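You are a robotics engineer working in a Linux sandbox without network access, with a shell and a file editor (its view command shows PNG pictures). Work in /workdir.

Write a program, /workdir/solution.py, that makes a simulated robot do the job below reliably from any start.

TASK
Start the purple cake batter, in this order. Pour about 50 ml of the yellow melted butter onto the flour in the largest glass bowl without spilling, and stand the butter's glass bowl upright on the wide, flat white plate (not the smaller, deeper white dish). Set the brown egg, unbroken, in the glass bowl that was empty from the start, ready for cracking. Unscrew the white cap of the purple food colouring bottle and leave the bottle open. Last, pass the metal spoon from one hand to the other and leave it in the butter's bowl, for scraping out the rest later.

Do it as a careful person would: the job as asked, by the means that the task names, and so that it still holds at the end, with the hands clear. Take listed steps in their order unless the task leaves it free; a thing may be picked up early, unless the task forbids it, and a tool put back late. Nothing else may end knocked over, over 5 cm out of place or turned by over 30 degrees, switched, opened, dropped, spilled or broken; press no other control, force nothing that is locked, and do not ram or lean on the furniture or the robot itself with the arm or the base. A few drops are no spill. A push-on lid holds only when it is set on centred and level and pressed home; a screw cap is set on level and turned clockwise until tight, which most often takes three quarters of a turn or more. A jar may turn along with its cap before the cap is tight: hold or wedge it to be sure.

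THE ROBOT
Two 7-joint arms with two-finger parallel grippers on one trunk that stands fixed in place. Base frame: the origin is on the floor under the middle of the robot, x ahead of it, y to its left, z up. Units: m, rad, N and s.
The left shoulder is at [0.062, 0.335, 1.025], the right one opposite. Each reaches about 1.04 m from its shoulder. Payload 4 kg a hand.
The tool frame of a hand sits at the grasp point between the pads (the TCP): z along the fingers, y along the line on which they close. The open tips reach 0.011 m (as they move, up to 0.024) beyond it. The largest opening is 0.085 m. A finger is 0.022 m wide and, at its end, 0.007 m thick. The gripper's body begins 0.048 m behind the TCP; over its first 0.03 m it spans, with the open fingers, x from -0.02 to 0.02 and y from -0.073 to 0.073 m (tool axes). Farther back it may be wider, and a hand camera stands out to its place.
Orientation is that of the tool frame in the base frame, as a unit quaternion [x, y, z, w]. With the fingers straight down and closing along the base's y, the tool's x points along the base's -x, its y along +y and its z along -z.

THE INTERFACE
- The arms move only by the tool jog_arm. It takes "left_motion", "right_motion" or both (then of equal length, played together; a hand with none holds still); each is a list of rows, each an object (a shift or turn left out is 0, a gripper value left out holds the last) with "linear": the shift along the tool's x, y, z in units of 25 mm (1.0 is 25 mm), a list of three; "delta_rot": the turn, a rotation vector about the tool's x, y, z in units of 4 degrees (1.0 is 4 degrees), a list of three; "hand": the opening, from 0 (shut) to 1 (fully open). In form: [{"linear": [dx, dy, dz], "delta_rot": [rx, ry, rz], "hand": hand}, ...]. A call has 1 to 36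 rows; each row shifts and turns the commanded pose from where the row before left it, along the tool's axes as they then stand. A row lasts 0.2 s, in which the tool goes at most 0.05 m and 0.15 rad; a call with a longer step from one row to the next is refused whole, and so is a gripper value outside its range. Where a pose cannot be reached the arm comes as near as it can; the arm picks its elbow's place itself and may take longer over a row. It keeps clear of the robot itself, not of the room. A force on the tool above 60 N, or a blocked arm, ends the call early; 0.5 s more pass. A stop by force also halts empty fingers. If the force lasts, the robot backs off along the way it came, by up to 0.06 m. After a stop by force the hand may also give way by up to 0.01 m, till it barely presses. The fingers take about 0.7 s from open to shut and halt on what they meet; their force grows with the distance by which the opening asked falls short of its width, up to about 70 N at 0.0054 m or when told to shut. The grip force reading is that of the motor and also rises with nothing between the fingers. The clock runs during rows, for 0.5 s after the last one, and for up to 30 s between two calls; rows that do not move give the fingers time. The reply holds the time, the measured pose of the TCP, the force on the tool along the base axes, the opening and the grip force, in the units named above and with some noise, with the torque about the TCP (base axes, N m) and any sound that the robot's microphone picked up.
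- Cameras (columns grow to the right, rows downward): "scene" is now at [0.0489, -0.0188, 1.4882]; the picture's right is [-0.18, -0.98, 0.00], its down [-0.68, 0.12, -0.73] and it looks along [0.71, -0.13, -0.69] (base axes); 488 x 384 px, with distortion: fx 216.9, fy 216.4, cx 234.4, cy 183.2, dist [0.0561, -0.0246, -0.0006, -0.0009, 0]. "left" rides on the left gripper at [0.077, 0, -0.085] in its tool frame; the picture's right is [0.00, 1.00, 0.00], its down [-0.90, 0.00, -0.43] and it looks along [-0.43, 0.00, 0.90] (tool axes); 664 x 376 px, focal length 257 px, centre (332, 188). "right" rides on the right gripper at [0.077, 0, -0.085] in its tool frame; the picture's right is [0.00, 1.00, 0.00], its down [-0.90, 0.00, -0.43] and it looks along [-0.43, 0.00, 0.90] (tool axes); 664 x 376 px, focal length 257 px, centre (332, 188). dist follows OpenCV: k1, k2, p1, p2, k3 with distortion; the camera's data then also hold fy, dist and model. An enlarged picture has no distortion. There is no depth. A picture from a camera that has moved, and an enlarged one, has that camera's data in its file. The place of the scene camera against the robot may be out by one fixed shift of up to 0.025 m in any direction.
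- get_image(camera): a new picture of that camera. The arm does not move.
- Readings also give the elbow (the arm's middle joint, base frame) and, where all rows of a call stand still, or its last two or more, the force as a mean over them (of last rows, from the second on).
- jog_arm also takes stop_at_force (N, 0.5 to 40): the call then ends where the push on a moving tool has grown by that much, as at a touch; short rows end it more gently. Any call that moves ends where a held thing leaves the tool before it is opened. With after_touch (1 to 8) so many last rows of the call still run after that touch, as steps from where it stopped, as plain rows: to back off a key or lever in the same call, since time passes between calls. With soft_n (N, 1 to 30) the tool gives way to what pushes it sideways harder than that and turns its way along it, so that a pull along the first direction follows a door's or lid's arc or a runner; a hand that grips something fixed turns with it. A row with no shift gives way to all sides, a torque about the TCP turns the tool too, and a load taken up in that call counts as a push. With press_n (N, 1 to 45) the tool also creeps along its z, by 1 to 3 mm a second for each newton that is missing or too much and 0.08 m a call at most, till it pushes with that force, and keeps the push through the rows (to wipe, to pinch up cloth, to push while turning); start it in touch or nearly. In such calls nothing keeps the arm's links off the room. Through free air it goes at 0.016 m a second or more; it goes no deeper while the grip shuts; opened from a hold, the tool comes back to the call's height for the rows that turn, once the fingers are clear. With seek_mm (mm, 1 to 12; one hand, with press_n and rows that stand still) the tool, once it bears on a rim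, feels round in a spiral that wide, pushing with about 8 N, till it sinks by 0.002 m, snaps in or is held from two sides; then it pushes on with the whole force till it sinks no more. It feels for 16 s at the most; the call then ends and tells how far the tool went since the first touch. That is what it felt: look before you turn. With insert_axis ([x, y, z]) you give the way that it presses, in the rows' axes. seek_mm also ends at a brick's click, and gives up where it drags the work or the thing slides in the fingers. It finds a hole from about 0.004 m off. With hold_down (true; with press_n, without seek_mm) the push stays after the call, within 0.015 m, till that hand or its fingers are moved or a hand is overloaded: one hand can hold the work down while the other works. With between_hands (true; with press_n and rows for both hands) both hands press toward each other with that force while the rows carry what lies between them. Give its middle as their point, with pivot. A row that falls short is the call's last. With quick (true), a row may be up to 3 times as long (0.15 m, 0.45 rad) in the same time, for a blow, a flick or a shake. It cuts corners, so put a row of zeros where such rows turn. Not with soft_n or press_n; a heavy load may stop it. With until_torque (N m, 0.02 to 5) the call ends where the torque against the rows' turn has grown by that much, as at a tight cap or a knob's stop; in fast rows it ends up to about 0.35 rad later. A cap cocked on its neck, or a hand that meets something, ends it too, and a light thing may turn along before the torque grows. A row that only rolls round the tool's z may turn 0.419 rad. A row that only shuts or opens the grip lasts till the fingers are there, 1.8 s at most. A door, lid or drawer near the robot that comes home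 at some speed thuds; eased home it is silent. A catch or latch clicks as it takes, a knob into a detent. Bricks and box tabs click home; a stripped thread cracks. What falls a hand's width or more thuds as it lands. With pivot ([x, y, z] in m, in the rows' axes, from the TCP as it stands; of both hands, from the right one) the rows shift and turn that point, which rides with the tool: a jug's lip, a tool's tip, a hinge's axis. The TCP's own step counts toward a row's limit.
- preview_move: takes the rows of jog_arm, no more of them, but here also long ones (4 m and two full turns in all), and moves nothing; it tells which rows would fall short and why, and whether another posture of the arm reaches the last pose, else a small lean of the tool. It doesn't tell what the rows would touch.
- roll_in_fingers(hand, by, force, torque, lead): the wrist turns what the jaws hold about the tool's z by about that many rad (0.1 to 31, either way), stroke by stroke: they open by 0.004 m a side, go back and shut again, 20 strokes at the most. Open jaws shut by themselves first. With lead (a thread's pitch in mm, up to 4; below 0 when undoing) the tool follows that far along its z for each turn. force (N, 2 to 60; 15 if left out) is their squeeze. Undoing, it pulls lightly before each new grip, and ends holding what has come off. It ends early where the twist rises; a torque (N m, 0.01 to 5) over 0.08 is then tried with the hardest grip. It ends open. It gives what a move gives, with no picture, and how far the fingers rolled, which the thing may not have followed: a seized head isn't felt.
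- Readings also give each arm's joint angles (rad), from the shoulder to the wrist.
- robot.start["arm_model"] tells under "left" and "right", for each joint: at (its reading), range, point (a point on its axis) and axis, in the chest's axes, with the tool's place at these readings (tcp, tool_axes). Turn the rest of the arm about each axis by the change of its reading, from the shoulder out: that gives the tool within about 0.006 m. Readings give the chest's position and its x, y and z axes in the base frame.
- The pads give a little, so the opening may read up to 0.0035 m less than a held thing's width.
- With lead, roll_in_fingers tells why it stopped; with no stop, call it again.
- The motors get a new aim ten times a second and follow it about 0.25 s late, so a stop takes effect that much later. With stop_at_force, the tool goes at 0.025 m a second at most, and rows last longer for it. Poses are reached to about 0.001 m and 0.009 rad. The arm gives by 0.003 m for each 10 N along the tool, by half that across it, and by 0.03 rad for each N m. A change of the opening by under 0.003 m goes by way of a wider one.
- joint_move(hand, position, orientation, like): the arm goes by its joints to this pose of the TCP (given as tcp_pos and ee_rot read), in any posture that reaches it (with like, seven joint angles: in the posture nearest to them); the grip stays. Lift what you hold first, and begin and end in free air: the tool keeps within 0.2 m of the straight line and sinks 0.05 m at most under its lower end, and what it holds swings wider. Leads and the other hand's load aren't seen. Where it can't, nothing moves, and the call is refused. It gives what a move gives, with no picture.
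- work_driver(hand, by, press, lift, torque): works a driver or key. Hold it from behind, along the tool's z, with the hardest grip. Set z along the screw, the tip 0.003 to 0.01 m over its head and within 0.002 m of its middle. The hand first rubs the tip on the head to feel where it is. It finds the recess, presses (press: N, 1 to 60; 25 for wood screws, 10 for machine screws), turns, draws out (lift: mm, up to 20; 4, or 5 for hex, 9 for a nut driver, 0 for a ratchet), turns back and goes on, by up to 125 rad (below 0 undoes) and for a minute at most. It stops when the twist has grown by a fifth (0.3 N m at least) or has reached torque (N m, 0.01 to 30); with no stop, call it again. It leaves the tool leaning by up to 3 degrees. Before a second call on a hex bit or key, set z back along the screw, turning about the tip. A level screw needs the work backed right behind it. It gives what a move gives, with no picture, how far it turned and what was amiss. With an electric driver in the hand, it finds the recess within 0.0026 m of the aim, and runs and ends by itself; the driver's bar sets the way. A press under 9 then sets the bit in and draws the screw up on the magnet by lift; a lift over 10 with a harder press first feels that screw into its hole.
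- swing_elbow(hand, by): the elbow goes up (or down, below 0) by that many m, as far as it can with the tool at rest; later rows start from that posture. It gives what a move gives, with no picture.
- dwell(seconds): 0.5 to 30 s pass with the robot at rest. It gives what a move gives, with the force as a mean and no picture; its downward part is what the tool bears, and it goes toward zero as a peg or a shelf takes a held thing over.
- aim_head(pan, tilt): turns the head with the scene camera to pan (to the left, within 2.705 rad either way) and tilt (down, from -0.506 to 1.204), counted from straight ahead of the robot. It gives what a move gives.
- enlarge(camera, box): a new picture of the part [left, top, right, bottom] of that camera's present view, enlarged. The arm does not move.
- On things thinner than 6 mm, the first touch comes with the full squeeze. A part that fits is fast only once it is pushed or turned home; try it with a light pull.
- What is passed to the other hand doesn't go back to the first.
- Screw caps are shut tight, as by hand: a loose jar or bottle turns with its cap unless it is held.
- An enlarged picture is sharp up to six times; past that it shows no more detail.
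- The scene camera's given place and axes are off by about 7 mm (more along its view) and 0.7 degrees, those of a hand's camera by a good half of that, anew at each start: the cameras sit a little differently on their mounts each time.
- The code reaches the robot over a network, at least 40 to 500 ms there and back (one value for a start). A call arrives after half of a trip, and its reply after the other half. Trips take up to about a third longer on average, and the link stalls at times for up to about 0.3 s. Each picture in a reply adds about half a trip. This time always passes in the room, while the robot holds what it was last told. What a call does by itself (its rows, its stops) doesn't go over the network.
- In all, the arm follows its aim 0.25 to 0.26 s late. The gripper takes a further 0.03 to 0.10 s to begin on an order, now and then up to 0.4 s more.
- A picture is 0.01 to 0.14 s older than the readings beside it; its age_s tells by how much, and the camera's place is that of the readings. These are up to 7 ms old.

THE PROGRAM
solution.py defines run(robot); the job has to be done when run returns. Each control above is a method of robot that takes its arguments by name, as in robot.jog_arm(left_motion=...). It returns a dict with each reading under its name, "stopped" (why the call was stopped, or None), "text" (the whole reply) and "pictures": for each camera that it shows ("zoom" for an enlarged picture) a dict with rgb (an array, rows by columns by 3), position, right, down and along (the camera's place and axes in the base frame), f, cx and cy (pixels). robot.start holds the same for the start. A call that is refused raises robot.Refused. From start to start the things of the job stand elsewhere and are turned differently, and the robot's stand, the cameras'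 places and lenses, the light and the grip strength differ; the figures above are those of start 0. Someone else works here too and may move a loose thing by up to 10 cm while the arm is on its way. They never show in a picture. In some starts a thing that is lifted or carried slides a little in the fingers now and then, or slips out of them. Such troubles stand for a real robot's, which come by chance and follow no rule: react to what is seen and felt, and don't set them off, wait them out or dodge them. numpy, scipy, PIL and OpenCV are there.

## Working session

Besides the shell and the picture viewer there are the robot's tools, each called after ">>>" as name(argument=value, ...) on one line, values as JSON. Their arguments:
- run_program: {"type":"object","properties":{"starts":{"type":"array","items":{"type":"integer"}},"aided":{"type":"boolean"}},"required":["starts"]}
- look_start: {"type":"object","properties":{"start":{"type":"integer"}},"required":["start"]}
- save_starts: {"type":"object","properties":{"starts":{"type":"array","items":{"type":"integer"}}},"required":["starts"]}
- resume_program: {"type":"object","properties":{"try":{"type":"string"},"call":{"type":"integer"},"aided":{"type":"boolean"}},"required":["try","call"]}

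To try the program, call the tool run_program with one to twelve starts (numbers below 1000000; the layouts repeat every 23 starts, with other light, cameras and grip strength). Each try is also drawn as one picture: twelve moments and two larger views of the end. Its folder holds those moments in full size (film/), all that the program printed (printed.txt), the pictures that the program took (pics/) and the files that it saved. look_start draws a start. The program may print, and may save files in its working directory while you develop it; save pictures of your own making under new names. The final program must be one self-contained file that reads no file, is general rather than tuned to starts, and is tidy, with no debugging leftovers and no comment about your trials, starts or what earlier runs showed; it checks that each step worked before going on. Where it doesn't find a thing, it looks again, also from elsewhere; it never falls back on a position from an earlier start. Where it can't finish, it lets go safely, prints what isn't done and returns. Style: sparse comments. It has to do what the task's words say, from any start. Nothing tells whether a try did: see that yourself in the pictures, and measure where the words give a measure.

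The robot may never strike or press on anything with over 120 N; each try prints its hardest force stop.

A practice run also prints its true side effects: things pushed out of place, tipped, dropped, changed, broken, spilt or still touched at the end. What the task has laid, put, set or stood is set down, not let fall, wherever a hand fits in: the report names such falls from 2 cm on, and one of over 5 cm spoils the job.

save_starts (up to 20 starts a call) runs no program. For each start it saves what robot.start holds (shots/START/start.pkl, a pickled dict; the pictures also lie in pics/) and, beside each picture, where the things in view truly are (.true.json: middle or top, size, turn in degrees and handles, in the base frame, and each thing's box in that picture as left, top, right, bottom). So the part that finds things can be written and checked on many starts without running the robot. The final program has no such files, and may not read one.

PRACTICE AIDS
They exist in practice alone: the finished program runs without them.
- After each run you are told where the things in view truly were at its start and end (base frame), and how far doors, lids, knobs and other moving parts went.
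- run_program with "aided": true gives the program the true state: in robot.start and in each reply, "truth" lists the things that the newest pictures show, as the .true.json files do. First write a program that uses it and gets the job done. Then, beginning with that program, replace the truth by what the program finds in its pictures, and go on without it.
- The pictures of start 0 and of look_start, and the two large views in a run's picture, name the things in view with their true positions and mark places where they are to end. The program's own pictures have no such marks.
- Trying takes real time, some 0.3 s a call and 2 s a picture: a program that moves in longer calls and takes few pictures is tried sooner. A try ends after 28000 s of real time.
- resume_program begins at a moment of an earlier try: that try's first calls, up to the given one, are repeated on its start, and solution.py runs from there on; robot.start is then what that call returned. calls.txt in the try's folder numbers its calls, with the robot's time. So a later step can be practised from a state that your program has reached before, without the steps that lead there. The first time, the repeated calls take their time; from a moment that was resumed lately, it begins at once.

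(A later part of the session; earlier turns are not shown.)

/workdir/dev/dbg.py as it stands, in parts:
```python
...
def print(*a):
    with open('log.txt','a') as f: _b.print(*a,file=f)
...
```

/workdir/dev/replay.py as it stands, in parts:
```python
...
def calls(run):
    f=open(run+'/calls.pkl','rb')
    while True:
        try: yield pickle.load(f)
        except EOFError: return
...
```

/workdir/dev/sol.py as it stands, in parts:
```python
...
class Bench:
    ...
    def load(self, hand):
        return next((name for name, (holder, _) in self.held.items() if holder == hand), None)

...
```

```bash
cd /workdir/dev; cat src/d_things.py
```

```text
# ---------------------------------------------------------------- the things

TABLE_HEIGHT = 0.85
WORKTOP = (np.array([0.62, 0.0]), np.array([0.45, 0.8]))
RIMS = {"butter": (0.0595, 0.056), "empty": (0.0683, 0.060), "mixing": (0.0986, 0.089)}
BOWL_FLOOR = 0.004
# Inside the butter's bowl: depth under the rim, and radius there.
DEPTHS, RADII = np.array([[0, 58], [12, 55.5], [24, 52], [35, 46.9], [43, 41], [49, 33], [52, 22]]).T / 1000
PLATE_RADIUS, PLATE_HEIGHT, PLATE_FLOOR = 0.099, 0.019, 0.007
EGG_WIDTH, EGG_LENGTH = 0.043, 0.057
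EGG = lathe([(t * EGG_LENGTH / 2 + 0.002, EGG_WIDTH / 2 * np.sqrt(1 - t * t) * (0.995 - 0.11 * t))
             for t in np.sin(np.linspace(-1.5, 1.5, 17))], 28)
BOTTLE = lathe([(0.001, 0.015), (0.004, 0.0165), (0.066, 0.0165), (0.073, 0.0145), (0.079, 0.011)])
OVER_LABEL = lathe([(0.044, 0.0165), (0.054, 0.0165), (0.064, 0.0165), (0.074, 0.014)], 24)
CAP_FOOT, CAP_HEIGHT, CAP_RADIUS = 0.083, 0.016, 0.012
CAP = lathe([(0, CAP_RADIUS), (CAP_HEIGHT - 0.001, CAP_RADIUS), (CAP_HEIGHT, CAP_RADIUS - 0.001)])
# Along the spoon, half its width there, and the height of its edge as it lies.
SPOON_SIDE = np.array([[-94.5, 2, 2], [-90, 5.3, 2.5], [-60, 5.5, 6], [-20, 4, 10], [15, 3, 15], [27, 3.5, 15],
                       [33, 7, 12], [40, 14, 11.5], [50, 18, 11], [60, 19.5, 11], [70, 18, 11], [80, 14.5, 11],
                       [90, 8, 11], [94.5, 3, 11]]) / 1000
SPOON = np.vstack([SPOON_SIDE, SPOON_SIDE[::-1] * [1, -1, 1]])
SPOON_SCOOP = 0.062


def spoon_edge(along):
    return np.column_stack([along] + [np.interp(along, SPOON_SIDE[:, 0], SPOON_SIDE[:, k]) for k in (1, 2)])


def ring(height, radius, size):
    points = circle(height * Z, radius, count=int(5 * radius / size) + 1)
    return np.column_stack([points, np.full(len(points), size)])


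def bowl_spheres(radius, height):
    return np.vstack([ring(height - 0.005, radius - 0.003, 0.007), ring(0.6 * height, 0.93 * radius - 0.01, 0.013),
                      ring(0.3 * height, 0.78 * radius - 0.011, 0.014), ring(0.013, 0.3 * radius, 0.014)])


SOLIDS = {
    **{name: bowl_spheres(*rim) for name, rim in RIMS.items()},
    "plate": np.vstack([ring(0.008, 0.091, 0.012), ring(-0.013, 0.066, 0.024), ring(-0.02, 0.028, 0.03)]),
    "egg": beads(-0.004 * Z, 0.009 * Z, 0.023, 2),
    "bottle": beads(0.014 * Z, 0.085 * Z, 0.018, 7),
    "cap": beads(0.008 * Z, 0.008 * Z, 0.014, 1),
    "spoon": np.array([[x, 0, z - 0.002, max(y, 0.007)] for x, y, z in spoon_edge(np.linspace(-0.09, 0.085, 18))]),
}


def region(near, span):
    return WORKTOP if near is None else (near[:2], span)


def within(point, near):
    centre, span = region(near, 0.2)
    return bool(np.all(np.abs(point[:2] - centre) < span))


def best_of(found, least):
    """The (score, pose) with the highest score, if that is high enough."""
    return max((f for f in found if f[0] > least), key=lambda f: f[0], default=None)


def seen_values(view, image, points):
    pixels = view.project(points)
    return view.read(image, pixels)[view.shows(pixels)]


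def looks_like(view, name, rim, expected):
    """Whether the table shows through the glass, and the butter where it should."""
    radius, height = RIMS[name]
    if name == "mixing":
        points = circle(rim, 0.88 * radius)
    else:
        points = np.vstack([circle(rim - (height - 0.012) * Z, r, count=30) for r in (0.01, 0.02, 0.03)])
    red, plain = seen_values(view, view.red, points), seen_values(view, view.plain, points)
    if len(red) < 15:
        return expected and name != "mixing"
    return np.percentile(plain, 30) < 0.6 or name == "butter" and np.percentile(red, 25) < -0.04


def find_rim(view, name, floor, near=None, slack=0.014):
    """The centre of a glass bowl's rim and the pixels on it."""
    radius, height = RIMS[name]
    dark = view.smooth[0]
    width = 2 * int(min(0.003 / view.pixel_size(at_height(region(near, 0)[0], floor)), 15) + 1.5) + 1
    bright = cv2.morphologyEx(dark, cv2.MORPH_CLOSE, np.ones((width, width), np.uint8))
    lines = np.minimum((bright - dark) / (bright + 25), 0.2)
    found = []
    for level in floor + height + np.linspace(-0.7 * slack, 0.7 * slack, 3):
        plan = Plan(view, level, *region(near, radius + 0.16))
        flat = plan.read(lines)
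        score = plan.mean(flat, radius - 0.0025, radius + 0.0025, 0.4) - plan.mean(flat, radius + 0.007, radius + 0.011, 0.3)
        for guess in plan.best(score, 3, 0.01):
            centre, pixels = fit_rim(view, lambda x: (x, radius, Z), guess, (0.008, 0.004, 0.003))
            level_fits = abs(centre[2] - floor - height) < slack + 0.004
            if len(pixels) > 50 and level_fits and looks_like(view, name, centre, near is not None):
                found.append((centre, pixels))
    return max(found, key=lambda f: len(f[1]), default=None)


def find_bowl(view, name, floor_at, near):
    """The pose of an upright bowl's foot; floor_at tells the height that it stands on at a place."""
    radius, height = RIMS[name]
    found = find_rim(view, name, floor_at(region(near, 0)[0]), near)
    if found is None:
        return None
    centre, pixels = found
    floor = floor_at(centre)
    fit = least_squares(lambda x: circle_misses(view, pixels, at_height(x, floor + height), radius), centre[:2])
    return len(pixels), upright(fit.x, floor)


def find_plate(view, table, near):
    plan = Plan(view, table + PLATE_HEIGHT, *region(near, 0.28))
    flat = plan.read(view.plain)
    white = flat * (plan.read(view.smooth[1]) > 0.55 * view.table_colour[1]) * (np.abs(plan.read(view.red)) < 0.16)
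    score = plan.mean(white, 0.075, 0.094, 0.4) - plan.mean(flat, 0.105, 0.115, 0.35)
    found = []
    for guess in plan.best(score, 3, 0.3):
        def edge(x, by=0.0):
            return view.project(circle(at_height(x, guess[2]), PLATE_RADIUS + by, count=60))

        x, support = fit_outline(view, view.plain, 0.15, lambda x: [edge(x)], guess[:2], guess, (0.01, 0.005))
        inner, outer = edge(x, -0.005), edge(x, 0.005)
        seen = view.shows(inner) & view.shows(outer)
        falls = np.sum((view.read(view.plain, inner) - view.read(view.plain, outer) > 0.25) & seen)
        if falls > 0.6 * max(seen.sum(), 24):
            found.append((falls / len(inner) + support, upright(x, table)))
    return best_of(found, 0.75)


def blobs(mask, least):
    count, _, stats, centres = cv2.connectedComponentsWithStats(mask.astype(np.uint8))
    return [(centres[k], stats[k, cv2.CC_STAT_AREA]) for k in range(1, count) if stats[k, cv2.CC_STAT_AREA] >= least]


def egg_pose(x, floor):
    """An egg that stands (x, y) or lies (x, y, heading)."""
    if len(x) == 2:
        return upright(x, floor + EGG_LENGTH / 2 - 0.002)
    return Pose(at_height(x, floor + EGG_WIDTH / 2), axes(heading(x[2]), Z))


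def find_egg(view, floor_at, near):
    brown = (view.red > 0.13) & (view.smooth[2] < 1.1 * view.smooth[1]) & (view.smooth[0] > 45)
    found = []
    for pixel, size in blobs(ndimage.binary_opening(brown, iterations=2), 40):
        guess = view.on_plane(pixel, (floor_at(WORKTOP[0]) + 0.025) * Z)[0]
        if not (within(guess, near) and 0.3 < size / abs(area(hull(view.project(EGG + guess)))) < 1.7):
            continue
        floor = floor_at(guess)
        stood = near is None or near[2] > floor + 0.024
        doubt = 0.08 if angle_between(view.camera.p - guess, Z) < deg(24) else 0.3
        for start in [guess[:2]] + [[*guess[:2], a] for a in np.arange(4) * np.pi / 2]:
            x, support = fit_outline(view, np.minimum(view.red, 0.3), 0.04,
                                     lambda x: [hull(view.project(egg_pose(x, floor).apply(EGG)))],
                                     start, guess, (0.008, 0.004, 0.003))
            as_before = (len(x) == 2) == stood
            found.append((support + doubt * (as_before and support > 0.55), egg_pose(x, floor)))
            if as_before and support > 0.85:
                break
    return best_of(found, 0.55)


def find_bottle(view, table, near, capped):
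    """The pose of the purple bottle's foot."""
    parts = [BOTTLE, CAP + CAP_FOOT * Z] if capped else [BOTTLE]
    mask = ndimage.binary_opening(view.purple)
    darkness = np.clip(1 - view.smooth[1] / view.table_colour[1], 0, 1).astype(np.float32)
    purple = darkness * ndimage.binary_dilation(mask, iterations=4)
    standing_out = 0.6 * view.plain + 0.4 * purple
    shifts = np.column_stack([np.mgrid[-0.036:0.037:0.003, -0.036:0.037:0.003].reshape(2, -1).T, np.zeros(25 * 25)])

    def covered(image, feet, points):
        pixels = view.project(feet[:, None] + points * [0.85, 0.85, 1])
        return np.mean(np.where(view.shows(pixels), view.read(image, pixels), 0.45), 1)

    found = []
    for pixel, size in blobs(mask, 25):
        guess = view.on_plane(pixel, (table + 0.058) * Z)[0]
        if not (within(guess, near) and 1.2e-4 < size * view.pixel_size(guess) ** 2 < 5e-3):
            continue
        feet = at_height(guess, table) + shifts
        facing = OVER_LABEL[OVER_LABEL[:, :2] @ (view.camera.p - guess)[:2] > 0]
        foot = feet[np.argmax(covered(purple, feet, facing) + covered(standing_out, feet, np.vstack(parts)[::3]))]
        x, support = fit_outline(view, standing_out, 0.1,
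                                 lambda x: [hull(view.project(part + at_height(x, table))) for part in parts],
                                 foot[:2], guess, (0.005, 0.003, 0.002))
        found.append((support, upright(x, table)))
    return best_of(found, 0.35)


def whiteness(view, foot):
    """How much of a cap standing on this point shows white."""
    red, green, blue = np.moveaxis(seen_values(view, view.rgb, foot + CAP * [0.5, 0.5, 0.6] + 0.004 * Z), -1, 0)
    white = (np.minimum(np.minimum(red, green), blue) > 0.72 * np.maximum(red, blue)) & (green > 0.45 * view.table_colour[1])
    return white.mean() if len(white) > 20 else np.nan


def find_spoon(view, table, near):
    """The pose of the lying spoon: its middle on the table, x toward its scoop."""
    plan = Plan(view, table + 0.011, *region(near, 0.26))
    flat = plan.read(view.plain)
    angles = np.arange(180) * 2 * np.pi / 180
    turns = np.array([turn(a * Z) for a in angles])
    line = spoon_edge(np.linspace(-0.085, 0.015, 20)) * [1, 0, 1] - [SPOON_SCOOP, 0, 0.011]
    guesses = []
    for scoop in plan.best(plan.mean(flat, 0, 0.014) - plan.mean(flat, 0.036, 0.044, 0.4), 10, 0.15):
        pixels = [view.project(scoop + np.einsum("aij,nj->ani", turns, line + side * Y)) for side in (0, -0.011, 0.011)]
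        middle, left, right = (view.read(view.plain, p) for p in pixels)
        score = np.mean(np.clip(middle - np.maximum(left, right), 0, 0.5) * view.shows(pixels[0]), 1)
        angle = angles[score.argmax()]
        guesses.append((score.max(), [*(scoop - SPOON_SCOOP * heading(angle))[:2], angle]))
    found = []
    for score, guess in sorted(guesses, key=lambda g: -g[0])[:3]:
        if score > 0.06:
            x, support = fit_outline(view, view.plain, 0.1, lambda x: [view.project(upright(x, table, x[2]).apply(SPOON))],
                                     guess, at_height(guess, table), (0.005, 0.004, 0.003))
            found.append((support, upright(x, table, x[2])))
    return best_of(found, 0.5)


def match_spoon(view, guess, frame, spans):
    """The spoon near a guess, shifted along the frame's x and z and turned about its y by up to these spans."""
    edge = spoon_edge(np.linspace(-0.088, 0.09, 30))
    inner, outer = (np.vstack([edge + by * Y, (edge + by * Y) * [1, -1, 1]]) for by in (-0.0022, 0.0022))
    points = (frame.inverse() @ guess).apply(np.vstack([inner, outer]))
    best, score = np.zeros(3), 0.0
    for reach, step in ((np.array(spans), np.array([0.003, 0.003, 0.03])), (np.array([0.003, 0.003, 0.03]), np.array([0.001, 0.001, 0.008]))):
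        xs, zs, angles = (b + np.arange(-r, r + s / 2, s) for b, r, s in zip(best, reach, step))
        shifts = np.array([[x, 0, z] for x in xs for z in zs])
        score = -1.0
        for angle in angles:
            pixels = view.project(frame.apply(points @ turn(angle * Y).T + shifts[:, None]))
            colours, seen = np.split(view.read(view.rgb, pixels), 2, 1), np.logical_and(*np.split(view.shows(pixels), 2, 1))
            contrast = np.minimum(np.abs(colours[0] - colours[1]).max(-1) / (0.25 * view.table_colour[0]), 1)
            scores = (np.sum(contrast * seen, 1) + 0.3 * 10) / (seen.sum(1) + 10)
            if scores.max() > score:
                score, found = scores.max(), np.array([*shifts[scores.argmax(), ::2], angle])
        best = found
    return best_of([(score, frame @ Pose(best[0] * X + best[1] * Z, turn(best[2] * Y)) @ frame.inverse() @ guess)], 0.55)


def match_bowl(view, guess):
    """The butter's bowl near a guess, at any tilt; the farther from it, the better it has to fit."""
    radius, height = RIMS["butter"]

    def top(x):
        return guess @ Pose(height * Z + x[:3], turn([x[3], x[4], 0]))

    def rim(x):
        return top(x).p, radius, top(x).R[:, 2]

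    unmoved = np.zeros(5)
    fits = [fit_rim(view, rim, unmoved, reaches) for reaches in ((0.005, 0.003, 0.002), (0.02, 0.012, 0.006, 0.003, 0.002))]
    pixels = rim_points(view, *rim(unmoved), 0.002)
    if len(pixels):
        fits.append((unmoved, pixels[np.abs(circle_misses(view, pixels, *rim(unmoved))) < 0.0009]))
    return best_of([(len(pixels) - min(1500 * norm(x[:3]), 12), top(x) @ Pose(-height * Z, np.eye(3)))
                    for x, pixels in fits if len(pixels) > 40], 0)


def gauge_butter(view, bowl):
    """The ml of butter in its level bowl, from the width of the surface; None where that does not show."""
    rim = bowl.apply(RIMS["butter"][1] * Z)

    def surface(x, wider=0.0):
        return rim + x * [1, 1, -1], np.interp(x[2], DEPTHS, RADII) + wider

    def contrast(x):
        inner, outer = (view.project(circle(*surface(x, wider))) for wider in (-0.0012, 0.0012))
        return np.mean(np.clip(view.read(view.red, outer) - view.read(view.red, inner), 0, 0.08) * view.shows(outer))

    x = max(np.outer(np.arange(0.02, DEPTHS[-1], 0.0003), Z), key=contrast)
    scale = view.pixel_size(surface(x)[0])
    for reach in (0.004, 0.002):
        outline = view.project(circle(*surface(x)))
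        pixels = edge_points(view, -view.red, 0.025, outline, reach / scale, max(0.0004 / scale, 1))
        if len(pixels) < 30:
            return None
        fit = least_squares(lambda v: circle_misses(view, pixels, *surface(v)), x, loss="cauchy", f_scale=reach / 8)
        x = fit.x
    return butter_under(x[2]) if np.sum(np.abs(fit.fun) < 0.0005) > 30 else None


def butter_under(depth, tilt=0.0):
    """The ml that the bowl holds up to a surface that lies this far under its lip, at this tilt."""
    depths = np.linspace(0, DEPTHS[-1], 400)
    radii = np.interp(depths, DEPTHS, RADII)
    reach = np.clip((RADII[0] - (depths * np.cos(tilt) - depth) / max(np.sin(tilt), 1e-9)) / radii, -1, 1)
    return float(np.mean(radii ** 2 * (np.arccos(reach) - reach * np.sqrt(1 - reach ** 2))) * DEPTHS[-1] * 1e6)


def tilt_that_leaves(ml):
    tilts = deg(np.arange(80, 5, -1.0))
    return float(np.interp(ml, [butter_under(0, tilt) for tilt in tilts], tilts))


def calibrate(sightings):
    """The table's height and each camera's offset, from (view, bowl, centre, pixels) of rims seen from several sides."""
    cameras = sorted({view.name for view, *_ in sightings})
    bowls = sorted({bowl for _, bowl, *_ in sightings})
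    places = [np.mean([c[:2] for _, b, c, _ in sightings if b == bowl], 0) for bowl in bowls]
    spread = np.concatenate([[0.02] * 3 + [0.012] * 3 if c == "scene" else [0.004] * 3 + [0.007] * 3 for c in cameras])

    def unpack(x):
        mounts = {c: Pose(m[:3], turn(m[3:])) for c, m in zip(cameras, x[1:1 + len(spread)].reshape(-1, 6))}
        return x[0], mounts, dict(zip(bowls, x[1 + len(spread):].reshape(-1, 2)))

    def misses(x):
        height, mounts, centres = unpack(x)
        found = []
        for view, bowl, _, pixels in sightings:
            view.mount = mounts[view.name]
            radius, rise = RIMS[bowl]
            found.append(circle_misses(view, pixels[::2], at_height(centres[bowl], height + rise), radius) / 0.0006)
        return np.concatenate(found + [x[1:1 + len(spread)] / spread, [(height - TABLE_HEIGHT) / 0.001]])

    start = np.concatenate([[TABLE_HEIGHT], 0 * spread, *places])
    return unpack(least_squares(misses, start, loss="soft_l1", x_scale="jac", max_nfev=60).x)[:2]
```

```bash
cd /workdir; ls runs; ls runs/015*; cat dev/dbg.py; for d in runs/015*253* runs/015*328*; do echo $d; grep -n -i "egg" $d/log.txt | head -30; done
```

```text
002_start1
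003_start0
004_start0
005_start0
006_start0
007_start0
007_start3
007_start4
008_start1
008_start10
008_start2
008_start3
008_start5
008_start6
008_start8
009_start0
009_start1
009_start2
009_start3
010_start1
010_start10
010_start11
010_start2
010_start23
010_start26
010_start4
010_start5
010_start6
010_start7
010_start8
010_start9
011_start4
012_start115010
012_start1153
012_start230011
012_start23008
012_start2304
012_start460
012_start46009
012_start4605
012_start6906
012_start691
012_start9207
012_start922
013_start120
013_start46
013_start70
013_start95
014_start120
014_start140
014_start168
014_start193
014_start217
014_start70
015_start168
015_start193
015_start253
015_start279
015_start303
015_start328
015_start353
015_start379
runs/015_start168:
calls.pkl
calls.txt
film
film.png
log.txt
pics
printed.txt
solution.py
state_lay_cap.pkl
state_leave_spoon.pkl
state_open_bottle.pkl
state_pass_spoon.pkl
state_pour_butter.pkl
state_recover.pkl
state_set_egg.pkl
state_stand_bowl.pkl
state_survey.pkl
wall.txt

runs/015_start193:
calls.pkl
calls.txt
film
film.png
log.txt
pics
printed.txt
solution.py
state_lay_cap.pkl
state_leave_spoon.pkl
state_open_bottle.pkl
state_pass_spoon.pkl
state_pour_butter.pkl
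state_recover.pkl
state_set_egg.pkl
state_stand_bowl.pkl
state_survey.pkl
wall.txt

runs/015_start253:
calls.pkl
calls.txt
film
film.png
log.txt
pics
printed.txt
solution.py
state_lay_cap.pkl
state_leave_spoon.pkl
state_open_bottle.pkl
state_pass_spoon.pkl
state_pour_butter.pkl
state_recover.pkl
state_set_egg.pkl
state_stand_bowl.pkl
state_survey.pkl
wall.txt

runs/015_start279:
calls.pkl
calls.txt
film
film.png
log.txt
pics
printed.txt
solution.py
state_lay_cap.pkl
state_leave_spoon.pkl
state_open_bottle.pkl
state_pass_spoon.pkl
state_pour_butter.pkl
state_recover.pkl
state_set_egg.pkl
state_stand_bowl.pkl
state_survey.pkl
wall.txt

runs/015_start303:
calls.pkl
calls.txt
film
film.png
log.txt
pics
printed.txt
solution.py
state_lay_cap.pkl
state_leave_spoon.pkl
state_open_bottle.pkl
state_pass_spoon.pkl
state_pour_butter.pkl
state_recover.pkl
state_set_egg.pkl
state_stand_bowl.pkl
state_survey.pkl
wall.txt

runs/015_start328:
calls.pkl
calls.txt
film
film.png
log.txt
pics
printed.txt
solution.py
state_give_up.pkl
state_lay_cap.pkl
state_leave_spoon.pkl
state_open_bottle.pkl
state_pass_spoon.pkl
state_pour_butter.pkl
state_recover.pkl
state_set_egg.pkl
state_stand_bowl.pkl
state_survey.pkl
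wall.txt

runs/015_start353:
calls.pkl
calls.txt
film
film.png
log.txt
pics
printed.txt
solution.py
state_lay_cap.pkl
state_leave_spoon.pkl
state_open_bottle.pkl
state_pass_spoon.pkl
state_pour_butter.pkl
state_recover.pkl
state_set_egg.pkl
state_stand_bowl.pkl
state_survey.pkl
wall.txt

runs/015_start379:
calls.pkl
calls.txt
film
film.png
log.txt
pics
printed.txt
solution.py
state_give_up.pkl
state_pour_butter.pkl
state_recover.pkl
state_set_egg.pkl
state_stand_bowl.pkl
state_survey.pkl
wall.txt
import builtins as _b, pickle as _pk, traceback as _tb
def print(*a):
    with open('log.txt','a') as f: _b.print(*a,file=f)
np.set_printoptions(precision=4, suppress=True, linewidth=200)
def truth(rig, name):
    for t in rig.state.get('truth', []):
        if t['name'] == name: return t
def show(rig, hand, tag=''):
    s=rig.state
    print(f"[{tag}] t={s['time_s']} {hand} p={s[hand+'_tcp_pos']} q={s[hand+'_joint angles']} F={s[hand+'_contact_force']} T={s[hand+'_torque']} open={s[hand+'_opening']} gf={s[hand+'_grip_force']} stop={s.get('stopped')}")
def extra(reply):
    return [l for l in reply['text'].split('\n') if not l.startswith(('left joints','right joints','left_','right_','time_s','chest','head pan'))]
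def hop(rig, hand, goal):
    qs=rig.chain[hand].postures(goal)
    q=max(qs,key=rig.chain[hand].margin)
    rig.swing(hand,goal,q)
    show(rig,hand,'hop')
def snap(rig,cam): return View(rig.call('get_image',camera=cam)['pictures'][cam],rig.mount[cam])
def zoom_at(rig,cam,view,p,half):
    u,v=view.project(np.array(p)); W,H=view.size; r=half/view.pixel_size(np.array(p))
    return View(rig.call('enlarge',camera=cam,box=[int(max(0,u-r*W/H)),int(max(0,v-r)),int(min(W,u+r*W/H)),int(min(H,v+r))])['pictures']['zoom'],rig.mount[cam])
def tr(rig,*names):
    for t in rig.state.get('truth',[]):
        if t['name'] in names: print('    truth',{k:v for k,v in t.items() if k!='size'})
import time as _time
_call=Rig.call
def _timed(self,name,**a):
    t=_time.time(); s=self.state['time_s']; r=_call(self,name,**a)
    with open('wall.txt','a') as f: f.write(f"{_time.strftime('%H:%M:%S')} {name} sim {self.state['time_s']-s:.1f} wall {_time.time()-t:.1f}\n")
    with open('calls.pkl','ab') as f: _pk.dump((name,a,{k:v for k,v in r.items() if k!='pictures'}),f)
    return r
Rig.call=_timed
_N={'butter':'glass butter bowl','empty':'spare glass bowl','mixing':'large glass mixing bowl','plate':'side plate','egg':'egg','bottle':'food colouring bottle','spoon':'spoon','cap':'bottle cap'}
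_MID={'butter':0.0285,'empty':0.03,'mixing':0.045,'plate':0.01,'egg':0.0015,'bottle':0.048,'spoon':0.009}
_note=Bench.note
def _noted(self,name,views,near=None):
    t=_time.time(); ok=_note(self,name,views,near); T=truth(self.rig,_N[name])
    s=f"  t={self.rig.state['time_s']} pic{_count[0]} note {name} {views[0].name} {ok}"
    if ok:
        P=self.pose(name); c=P.apply(_MID[name]*Z); s+=f" at {c} yaw {np.degrees(bearing(P.R[:,0])):.0f} tilt {np.degrees(angle_between(P.R[:,2],Z)):.1f}"
        if T: s+=f" ERR {np.round(1000*(c-T['centre']),1)}"
    if T: s+=f" true {T['centre']} yaw {T['yaw']} tilt {T['tilt']}"
    print(s); return ok
Bench.note=_noted
_count=[0]
_call2=Rig.call
def _logged(self,name,**a):
    r=_call2(self,name,**a); _count[0]+=1
    if name=='jog_arm':
        h='left' if 'left_motion' in a else 'right'; rows=a[h+'_motion']
        if 'hand' in rows[0] or r['stopped'] or 'stop_at_force' in a: show(self,h,f"{_count[0]} {'grip' if 'hand' in rows[0] else 'jog'}")
        odd=[l for l in extra(r) if l and not l.startswith('stopped in row')]
        if odd: print('   text',_count[0],odd)
    return r
Rig.call=_logged
for _n in ('survey','pour_butter','stand_bowl','set_egg','open_bottle','lay_cap','pass_spoon','leave_spoon','recover','give_up'):
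    def _wrap(f,n):
        def g(self,*a):
            print(f"=== {n} t={self.rig.state['time_s']} call {_count[0]} {_time.strftime('%H:%M:%S')}")
            with open(f'state_{n}.pkl','wb') as o: _pk.dump(_state(self),o)
            return f(self,*a)
        return g
    setattr(Job,_n,_wrap(getattr(Job,_n),_n))
def _state(job):
    b=job.bench; P=lambda p:(p.p.tolist(),p.R.tolist())
    return dict(call=_count[0],table=float(b.table),mounts={k:P(v) for k,v in b.mounts.items()},at={k:P(v) for k,v in b.at.items()},held={k:(v[0],P(v[1])) for k,v in b.held.items()},capped=b.capped,
        clutter=b.clutter.round(3).tolist(),edge=None if b.edge is None else b.edge.tolist(),asked=job.rig.asked,
        job={k:(v.tolist() if isinstance(v,np.ndarray) else v) for k,v in job.__dict__.items() if k not in('rig','bench','planner')})
def run(robot):
    try: Job(robot).do()
    except Exception: print(_tb.format_exc()); raise
runs/015_start253
16:  t=61.3 pic25 note egg scene True at [0.561  0.3209 0.8778] yaw 0 tilt 0.0 ERR [-1.  -1.1 -0.2] true [0.562, 0.322, 0.878] yaw -130.0 tilt 0
57:=== set_egg t=140.8 call 67 01:46:41
59:  t=142.3 pic69 note egg scene True at [0.5611 0.3213 0.8778] yaw 0 tilt 0.0 ERR [-0.9 -0.7 -0.2] true [0.562, 0.322, 0.878] yaw -130.0 tilt 0
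61:  t=145.7 pic71 note egg left True at [0.5618 0.3212 0.8778] yaw 0 tilt 0.0 ERR [-0.2 -0.8 -0.2] true [0.562, 0.322, 0.878] yaw -130.0 tilt 0
62:TAKE egg 0.12 True 0.0008 0.0
63:  t=147.5 pic73 note egg left True at [0.5617 0.3214 0.8778] yaw 0 tilt 0.0 ERR [-0.3 -0.6 -0.2] true [0.562, 0.322, 0.878] yaw -130.0 tilt 0
64:TAKE egg 0.06 True 0.0003 0.0
66:  t=151.0 pic75 note egg left True at [0.5619 0.3219 0.8778] yaw 0 tilt 0.0 ERR [-0.1 -0.1 -0.2] true [0.562, 0.322, 0.878] yaw -130.0 tilt 0
67:TAKE egg 0 True 0.0005 0.001
78:Trying to set the egg in the empty bowl: the left hand missed the egg
82:=== set_egg t=168.7 call 88 01:47:19
84:  t=168.7 pic90 note egg scene True at [0.523  0.3474 0.8713] yaw 0 tilt 90.0 ERR [-1.  -0.6  2.3] true [0.524, 0.348, 0.869] yaw -92.0 tilt 98
86:  t=171.0 pic92 note egg scene True at [0.5231 0.3475 0.8713] yaw 0 tilt 90.0 ERR [-0.9 -0.5  2.3] true [0.524, 0.348, 0.869] yaw -92.0 tilt 98
88:  t=173.0 pic94 note egg left True at [0.5241 0.3474 0.8713] yaw 0 tilt 90.0 ERR [ 0.1 -0.6  2.3] true [0.524, 0.348, 0.869] yaw -92.0 tilt 98
89:TAKE egg 0.12 True 0.0009 0.0
90:  t=175.4 pic96 note egg left True at [0.5242 0.3471 0.8713] yaw 0 tilt 90.0 ERR [ 0.2 -0.9  2.3] true [0.524, 0.348, 0.869] yaw -92.0 tilt 98
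91:TAKE egg 0.06 True 0.0003 0.001
93:  t=179.3 pic98 note egg left True at [0.5246 0.3464 0.8713] yaw 0 tilt 90.0 ERR [ 0.6 -1.6  2.3] true [0.524, 0.348, 0.869] yaw -92.0 tilt 98
94:TAKE egg 0 True 0.0007 0.001
101:DRILL drop egg
106:Trying to set the egg in the empty bowl: the egg slipped out
110:=== set_egg t=201.6 call 114 01:48:03
112:  t=201.6 pic116 note egg scene True at [0.5283 0.344  0.8713] yaw 0 tilt 90.0 ERR [-0.7 -1.   1.3] true [0.529, 0.345, 0.87] yaw -99.0 tilt 89
114:  t=203.5 pic118 note egg scene True at [0.5282 0.3441 0.8713] yaw 0 tilt 90.0 ERR [-0.8 -0.9  1.3] true [0.529, 0.345, 0.87] yaw -99.0 tilt 89
116:  t=205.9 pic120 note egg left True at [0.5287 0.3445 0.8713] yaw 0 tilt 90.0 ERR [-0.3 -0.5  1.3] true [0.529, 0.345, 0.87] yaw -99.0 tilt 89
117:TAKE egg 0.12 True 0.0007 0.001
118:  t=208.3 pic122 note egg left True at [0.5291 0.3446 0.8713] yaw 0 tilt 90.0 ERR [ 0.1 -0.4  1.3] true [0.529, 0.345, 0.87] yaw -99.0 tilt 89
119:TAKE egg 0.06 True 0.0004 0.0
121:  t=212.0 pic124 note egg left True at [0.5292 0.3435 0.8713] yaw 0 tilt 90.0 ERR [ 0.2 -1.5  1.3] true [0.529, 0.345, 0.87] yaw -99.0 tilt 89
122:TAKE egg 0 True 0.0009 0.002
runs/015_start328
16:  t=67.7 pic26 note egg scene True at [0.5063 0.1274 0.8783] yaw 0 tilt 0.0 ERR [-0.7  0.4  0.3] true [0.507, 0.127, 0.878] yaw 137.0 tilt 0
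56:=== set_egg t=165.2 call 67 01:48:33
58:  t=167.2 pic69 note egg scene True at [0.5061 0.1274 0.8783] yaw 0 tilt 0.0 ERR [-0.9  0.4  0.3] true [0.507, 0.127, 0.878] yaw 137.0 tilt 0
60:  t=172.6 pic71 note egg left True at [0.5069 0.128  0.8783] yaw 0 tilt 0.0 ERR [-0.1  1.   0.3] true [0.507, 0.127, 0.878] yaw 137.0 tilt 0
61:TAKE egg 0.12 True 0.001 0.002
62:  t=175.2 pic73 note egg left True at [0.5072 0.1282 0.8783] yaw 0 tilt 0.0 ERR [0.2 1.2 0.3] true [0.507, 0.127, 0.878] yaw 137.0 tilt 0
63:TAKE egg 0.06 True 0.0003 0.001
65:  t=179.3 pic75 note egg left True at [0.5074 0.1278 0.8783] yaw 0 tilt 0.0 ERR [0.4 0.8 0.3] true [0.507, 0.127, 0.878] yaw 137.0 tilt 0
66:TAKE egg 0 True 0.0005 0.001
77:Trying to set the egg in the empty bowl: the left hand missed the egg
81:=== set_egg t=199.6 call 88 01:49:15
83:  t=199.6 pic90 note egg scene True at [0.5298 0.0975 0.8783] yaw 0 tilt 0.0 ERR [-8.2  2.5  8.3] true [0.538, 0.095, 0.87] yaw -94.0 tilt 98
85:  t=202.9 pic92 note egg scene True at [0.5298 0.0973 0.8783] yaw 0 tilt 0.0 ERR [-8.2  2.3  8.3] true [0.538, 0.095, 0.87] yaw -94.0 tilt 98
87:  t=206.0 pic94 note egg left True at [0.5369 0.0974 0.8718] yaw 0 tilt 90.0 ERR [-1.1  2.4  1.8] true [0.538, 0.095, 0.87] yaw -94.0 tilt 98
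88:TAKE egg 0.12 True 0.0076 0.006
89:  t=209.2 pic96 note egg left True at [0.5375 0.0973 0.8718] yaw 0 tilt 90.0 ERR [-0.5  2.3  1.8] true [0.538, 0.095, 0.87] yaw -94.0 tilt 98
90:TAKE egg 0.06 True 0.0006 0.0
92:  t=213.5 pic98 note egg left True at [0.5379 0.0973 0.8718] yaw 0 tilt 90.0 ERR [-0.1  2.3  1.8] true [0.538, 0.095, 0.87] yaw -94.0 tilt 98
93:TAKE egg 0 True 0.0004 0.0
100:DRILL drop egg
105:Trying to set the egg in the empty bowl: the egg slipped out
109:=== set_egg t=240.7 call 114 01:50:10
111:  t=240.7 pic116 note egg scene False true [0.535, 0.096, 0.87] yaw -94.0 tilt 98
112:  t=240.7 pic117 note egg left False true [0.535, 0.096, 0.87] yaw -94.0 tilt 98
114:  t=246.0 pic119 note egg scene False true [0.535, 0.096, 0.87] yaw -94.0 tilt 98
115:  t=246.0 pic122 note egg scene True at [0.527  0.0975 0.8783] yaw 0 tilt 0.0 ERR [-8.   1.5  8.3] true [0.535, 0.096, 0.87] yaw -94.0 tilt 98
117:  t=251.1 pic124 note egg scene True at [0.5333 0.0971 0.8718] yaw 0 tilt 90.0 ERR [-1.7  1.1  1.8] true [0.535, 0.096, 0.87] yaw -94.0 tilt 98
119:  t=257.3 pic127 note egg left True at [0.5346 0.0979 0.8718] yaw 0 tilt 90.0 ERR [-0.4  1.9  1.8] true [0.535, 0.096, 0.87] yaw -94.0 tilt 98
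120:TAKE egg 0.12 True 0.0016 0.003
121:  t=260.1 pic129 note egg left True at [0.5346 0.0979 0.8718] yaw 0 tilt 90.0 ERR [-0.4  1.9  1.8] true [0.535, 0.096, 0.87] yaw -94.0 tilt 98
```

```bash
cd /workdir; sed -n 64,84p runs/015_start253/log.txt | cut -c1-260; echo; sed -n 63,83p runs/015_start328/log.txt | cut -c1-260; sed -n 72,90p runs/015_start253/calls.txt | cut -c1-200; python3 - <<'E'
import pickle
for r in ('253','328'):
    f=open(f'/workdir/runs/015_start{r}/calls.pkl','rb'); L=[]
    while True:
        try: L.append(pickle.load(f))
        except EOFError: break
    for i in range(72,90):
        n,a,s=L[i]
        e=[t for t in s.get('truth',[]) if t['name']=='egg']
        print(i+1,n,s['time_s'],s['left_opening'],s['left_grip_force'],s['left_contact_force'],e and (e[0]['centre'],e[0]['tilt']), [l for l in s['text'].split('\n') if 'sound' in l or 'heard' in l])
E
```

```text
TAKE egg 0.06 True 0.0003 0.0
[74 jog] t=151.0 left p=[0.5612, 0.3214, 0.8841] q=[0.415, 0.574, 0.606, 1.745, -0.468, 0.808, 0.428] F=[-0.2, -0.2, 0.0] T=[-0.02, 0.02, 0.02] open=0.075 gf=0.1 stop=None
  t=151.0 pic75 note egg left True at [0.5619 0.3219 0.8778] yaw 0 tilt 0.0 ERR [-0.1 -0.1 -0.2] true [0.562, 0.322, 0.878] yaw -130.0 tilt 0
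TAKE egg 0 True 0.0005 0.001
[76 grip] t=152.6 left p=[0.5613, 0.3213, 0.8845] q=[0.415, 0.574, 0.606, 1.745, -0.468, 0.808, 0.428] F=[-0.6, 0.2, -0.3] T=[-0.02, -0.02, 0.0] open=0.0554 gf=0.1 stop=None
[77 grip] t=153.9 left p=[0.5613, 0.3213, 0.8844] q=[0.415, 0.574, 0.606, 1.745, -0.468, 0.808, 0.428] F=[0.3, 0.2, -0.5] T=[0.01, -0.01, 0.04] open=0.0524 gf=0.1 stop=None
[78 grip] t=155.2 left p=[0.5613, 0.3213, 0.8845] q=[0.415, 0.574, 0.606, 1.745, -0.468, 0.808, 0.428] F=[-0.5, 0.1, -0.1] T=[0.01, -0.03, -0.01] open=0.049 gf=0.0 stop=None
[79 grip] t=156.6 left p=[0.5613, 0.3213, 0.8845] q=[0.415, 0.574, 0.606, 1.745, -0.468, 0.808, 0.428] F=[0.3, -0.1, 0.0] T=[-0.02, -0.03, -0.03] open=0.0463 gf=0.0 stop=None
[80 grip] t=157.8 left p=[0.5613, 0.3214, 0.8845] q=[0.415, 0.574, 0.606, 1.745, -0.468, 0.808, 0.428] F=[0.5, -0.5, -0.2] T=[0.01, -0.01, 0.0] open=0.0425 gf=0.1 stop=None
[81 grip] t=159.2 left p=[0.5613, 0.3213, 0.8845] q=[0.415, 0.574, 0.606, 1.745, -0.468, 0.808, 0.428] F=[-0.9, -0.6, 0.5] T=[-0.01, -0.02, -0.02] open=0.039 gf=0.1 stop=None
[82 grip] t=160.4 left p=[0.5613, 0.3213, 0.8845] q=[0.415, 0.574, 0.606, 1.745, -0.468, 0.808, 0.428] F=[0.7, -0.2, -1.0] T=[0.01, 0.01, 0.0] open=0.0363 gf=0.0 stop=None
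[83 grip] t=161.8 left p=[0.5613, 0.3213, 0.8845] q=[0.415, 0.574, 0.606, 1.745, -0.468, 0.808, 0.428] F=[0.1, 0.8, 0.2] T=[-0.01, 0.02, 0.01] open=0.0331 gf=0.0 stop=None
[84 grip] t=163.0 left p=[0.5613, 0.3213, 0.8845] q=[0.415, 0.574, 0.606, 1.745, -0.468, 0.808, 0.428] F=[-0.7, -0.1, 0.7] T=[0.01, -0.01, -0.01] open=0.03 gf=0.1 stop=None
[85 grip] t=164.3 left p=[0.5613, 0.3213, 0.8845] q=[0.415, 0.574, 0.606, 1.745, -0.468, 0.808, 0.428] F=[0.2, 1.0, -0.4] T=[0.01, 0.0, -0.01] open=0.0273 gf=0.0 stop=None
Trying to set the egg in the empty bowl: the left hand missed the egg
=== recover t=164.3 call 85 01:47:14
[86 grip] t=165.7 left p=[0.5613, 0.3213, 0.8845] q=[0.415, 0.574, 0.606, 1.745, -0.468, 0.808, 0.428] F=[0.2, -0.5, 0.2] T=[-0.01, 0.0, 0.01] open=0.0523 gf=0.0 stop=None
[88 grip] t=168.7 right p=[0.3009, -0.5516, 1.1996] q=[-1.963, -0.208, -0.773, 1.524, -0.374, 1.571, 0.852] F=[0.3, 0.2, 0.3] T=[-0.01, -0.04, 0.02] open=0.0602 gf=0.1 stop=None
=== set_egg t=168.7 call 88 01:47:19
  t=168.7 pic89 note empty scene True at [0.6634 0.1658 0.8798] yaw 0 tilt 0.0 ERR [-0.6 -0.2 -0.2] true [0.664, 0.166, 0.88] yaw 97.0 tilt 0
  t=168.7 pic90 note egg scene True at [0.523  0.3474 0.8713] yaw 0 tilt 90.0 ERR [-1.  -0.6  2.3] true [0.524, 0.348, 0.869] yaw -92.0 tilt 98

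TAKE egg 0.06 True 0.0003 0.001
[74 jog] t=179.3 left p=[0.5067, 0.1292, 0.886] q=[0.227, 0.524, -0.284, 1.758, 0.223, 0.738, -0.19] F=[0.4, -0.9, 0.7] T=[-0.02, 0.06, 0.02] open=0.0752 gf=0.1 stop=None
  t=179.3 pic75 note egg left True at [0.5074 0.1278 0.8783] yaw 0 tilt 0.0 ERR [0.4 0.8 0.3] true [0.507, 0.127, 0.878] yaw 137.0 tilt 0
TAKE egg 0 True 0.0005 0.001
[76 grip] t=181.6 left p=[0.5069, 0.1293, 0.8863] q=[0.227, 0.524, -0.284, 1.759, 0.225, 0.738, -0.19] F=[-0.4, -0.1, -0.1] T=[0.0, -0.02, -0.03] open=0.0551 gf=0.1 stop=None
[77 grip] t=182.7 left p=[0.5068, 0.1293, 0.8863] q=[0.227, 0.524, -0.284, 1.759, 0.225, 0.738, -0.19] F=[-0.3, -0.4, 0.3] T=[0.02, 0.01, -0.02] open=0.0525 gf=0.0 stop=None
[78 grip] t=184.3 left p=[0.5069, 0.1293, 0.8863] q=[0.227, 0.524, -0.284, 1.759, 0.225, 0.738, -0.19] F=[0.6, 0.2, -0.2] T=[-0.01, 0.0, 0.0] open=0.0492 gf=0.0 stop=None
[79 grip] t=186.7 left p=[0.5069, 0.1293, 0.8864] q=[0.227, 0.524, -0.284, 1.759, 0.225, 0.738, -0.19] F=[-0.1, 0.4, -0.1] T=[0.03, 0.0, 0.03] open=0.0465 gf=0.1 stop=None
[80 grip] t=188.4 left p=[0.5066, 0.1287, 0.8855] q=[0.229, 0.525, -0.283, 1.759, 0.225, 0.737, -0.192] F=[0.5, 0.5, -0.1] T=[0.03, 0.02, 0.02] open=0.0425 gf=0.0 stop=None
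[81 grip] t=189.5 left p=[0.5066, 0.1287, 0.8856] q=[0.229, 0.525, -0.283, 1.759, 0.225, 0.737, -0.192] F=[0.2, 0.2, -0.5] T=[0.01, 0.03, 0.0] open=0.039 gf=0.1 stop=None
[82 grip] t=190.7 left p=[0.5066, 0.1287, 0.8856] q=[0.229, 0.525, -0.283, 1.759, 0.225, 0.737, -0.192] F=[-0.4, 0.6, -0.3] T=[0.02, 0.0, 0.0] open=0.0362 gf=0.1 stop=None
[83 grip] t=192.4 left p=[0.5066, 0.1287, 0.8856] q=[0.229, 0.525, -0.283, 1.759, 0.225, 0.737, -0.192] F=[0.0, -0.9, 0.1] T=[0.01, -0.03, 0.01] open=0.0332 gf=0.1 stop=None
[84 grip] t=193.5 left p=[0.5066, 0.1287, 0.8856] q=[0.229, 0.525, -0.283, 1.759, 0.225, 0.737, -0.192] F=[-0.6, -0.1, 0.1] T=[0.0, -0.02, 0.02] open=0.0305 gf=0.1 stop=None
[85 grip] t=194.6 left p=[0.5066, 0.1287, 0.8856] q=[0.229, 0.525, -0.283, 1.759, 0.225, 0.737, -0.192] F=[0.2, -0.2, 0.2] T=[0.0, -0.02, -0.02] open=0.0271 gf=0.1 stop=None
Trying to set the egg in the empty bowl: the left hand missed the egg
=== recover t=194.6 call 85 01:49:10
[86 grip] t=195.9 left p=[0.5066, 0.1287, 0.8856] q=[0.229, 0.525, -0.283, 1.759, 0.225, 0.737, -0.192] F=[0.3, 0.1, 0.7] T=[-0.02, -0.02, -0.01] open=0.0523 gf=0.1 stop=None
[88 grip] t=199.6 right p=[0.3004, -0.5519, 1.2002] q=[-1.908, -0.194, -0.74, 1.52, -0.358, 1.569, 0.834] F=[0.3, 0.3, -0.5] T=[-0.02, -0.01, -0.01] open=0.0599 gf=0.0 stop=None
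=== set_egg t=199.6 call 88 01:49:15
  t=199.6 pic89 note empty scene True at [0.5704 0.3852 0.8803] yaw 0 tilt 0.0 ERR [-0.6  1.2  0.3] true [0.571, 0.384, 0.88] yaw -171.0 tilt 0
  t=199.6 pic90 note egg scene True at [0.5298 0.0975 0.8783] yaw 0 tilt 0.0 ERR [-8.2  2.5  8.3] true [0.538, 0.095, 0.87] yaw -94.0 tilt 98
72 147.5 s jog_arm
73 147.6 s get_image
74 151.0 s jog_arm
75 151.1 s get_image
76 152.6 s jog_arm
77 153.9 s jog_arm
78 155.2 s jog_arm
79 156.6 s jog_arm
80 157.8 s jog_arm
81 159.2 s jog_arm
82 160.4 s jog_arm
83 161.8 s jog_arm
84 163.0 s jog_arm
85 164.3 s jog_arm
86 165.7 s jog_arm
87 167.5 s jog_arm
88 168.7 s jog_arm
89 168.8 s enlarge
90 169.4 s enlargeTraceback (most recent call last):
  File "<stdin>", line 10, in <module>
KeyError: 'time_s'
```

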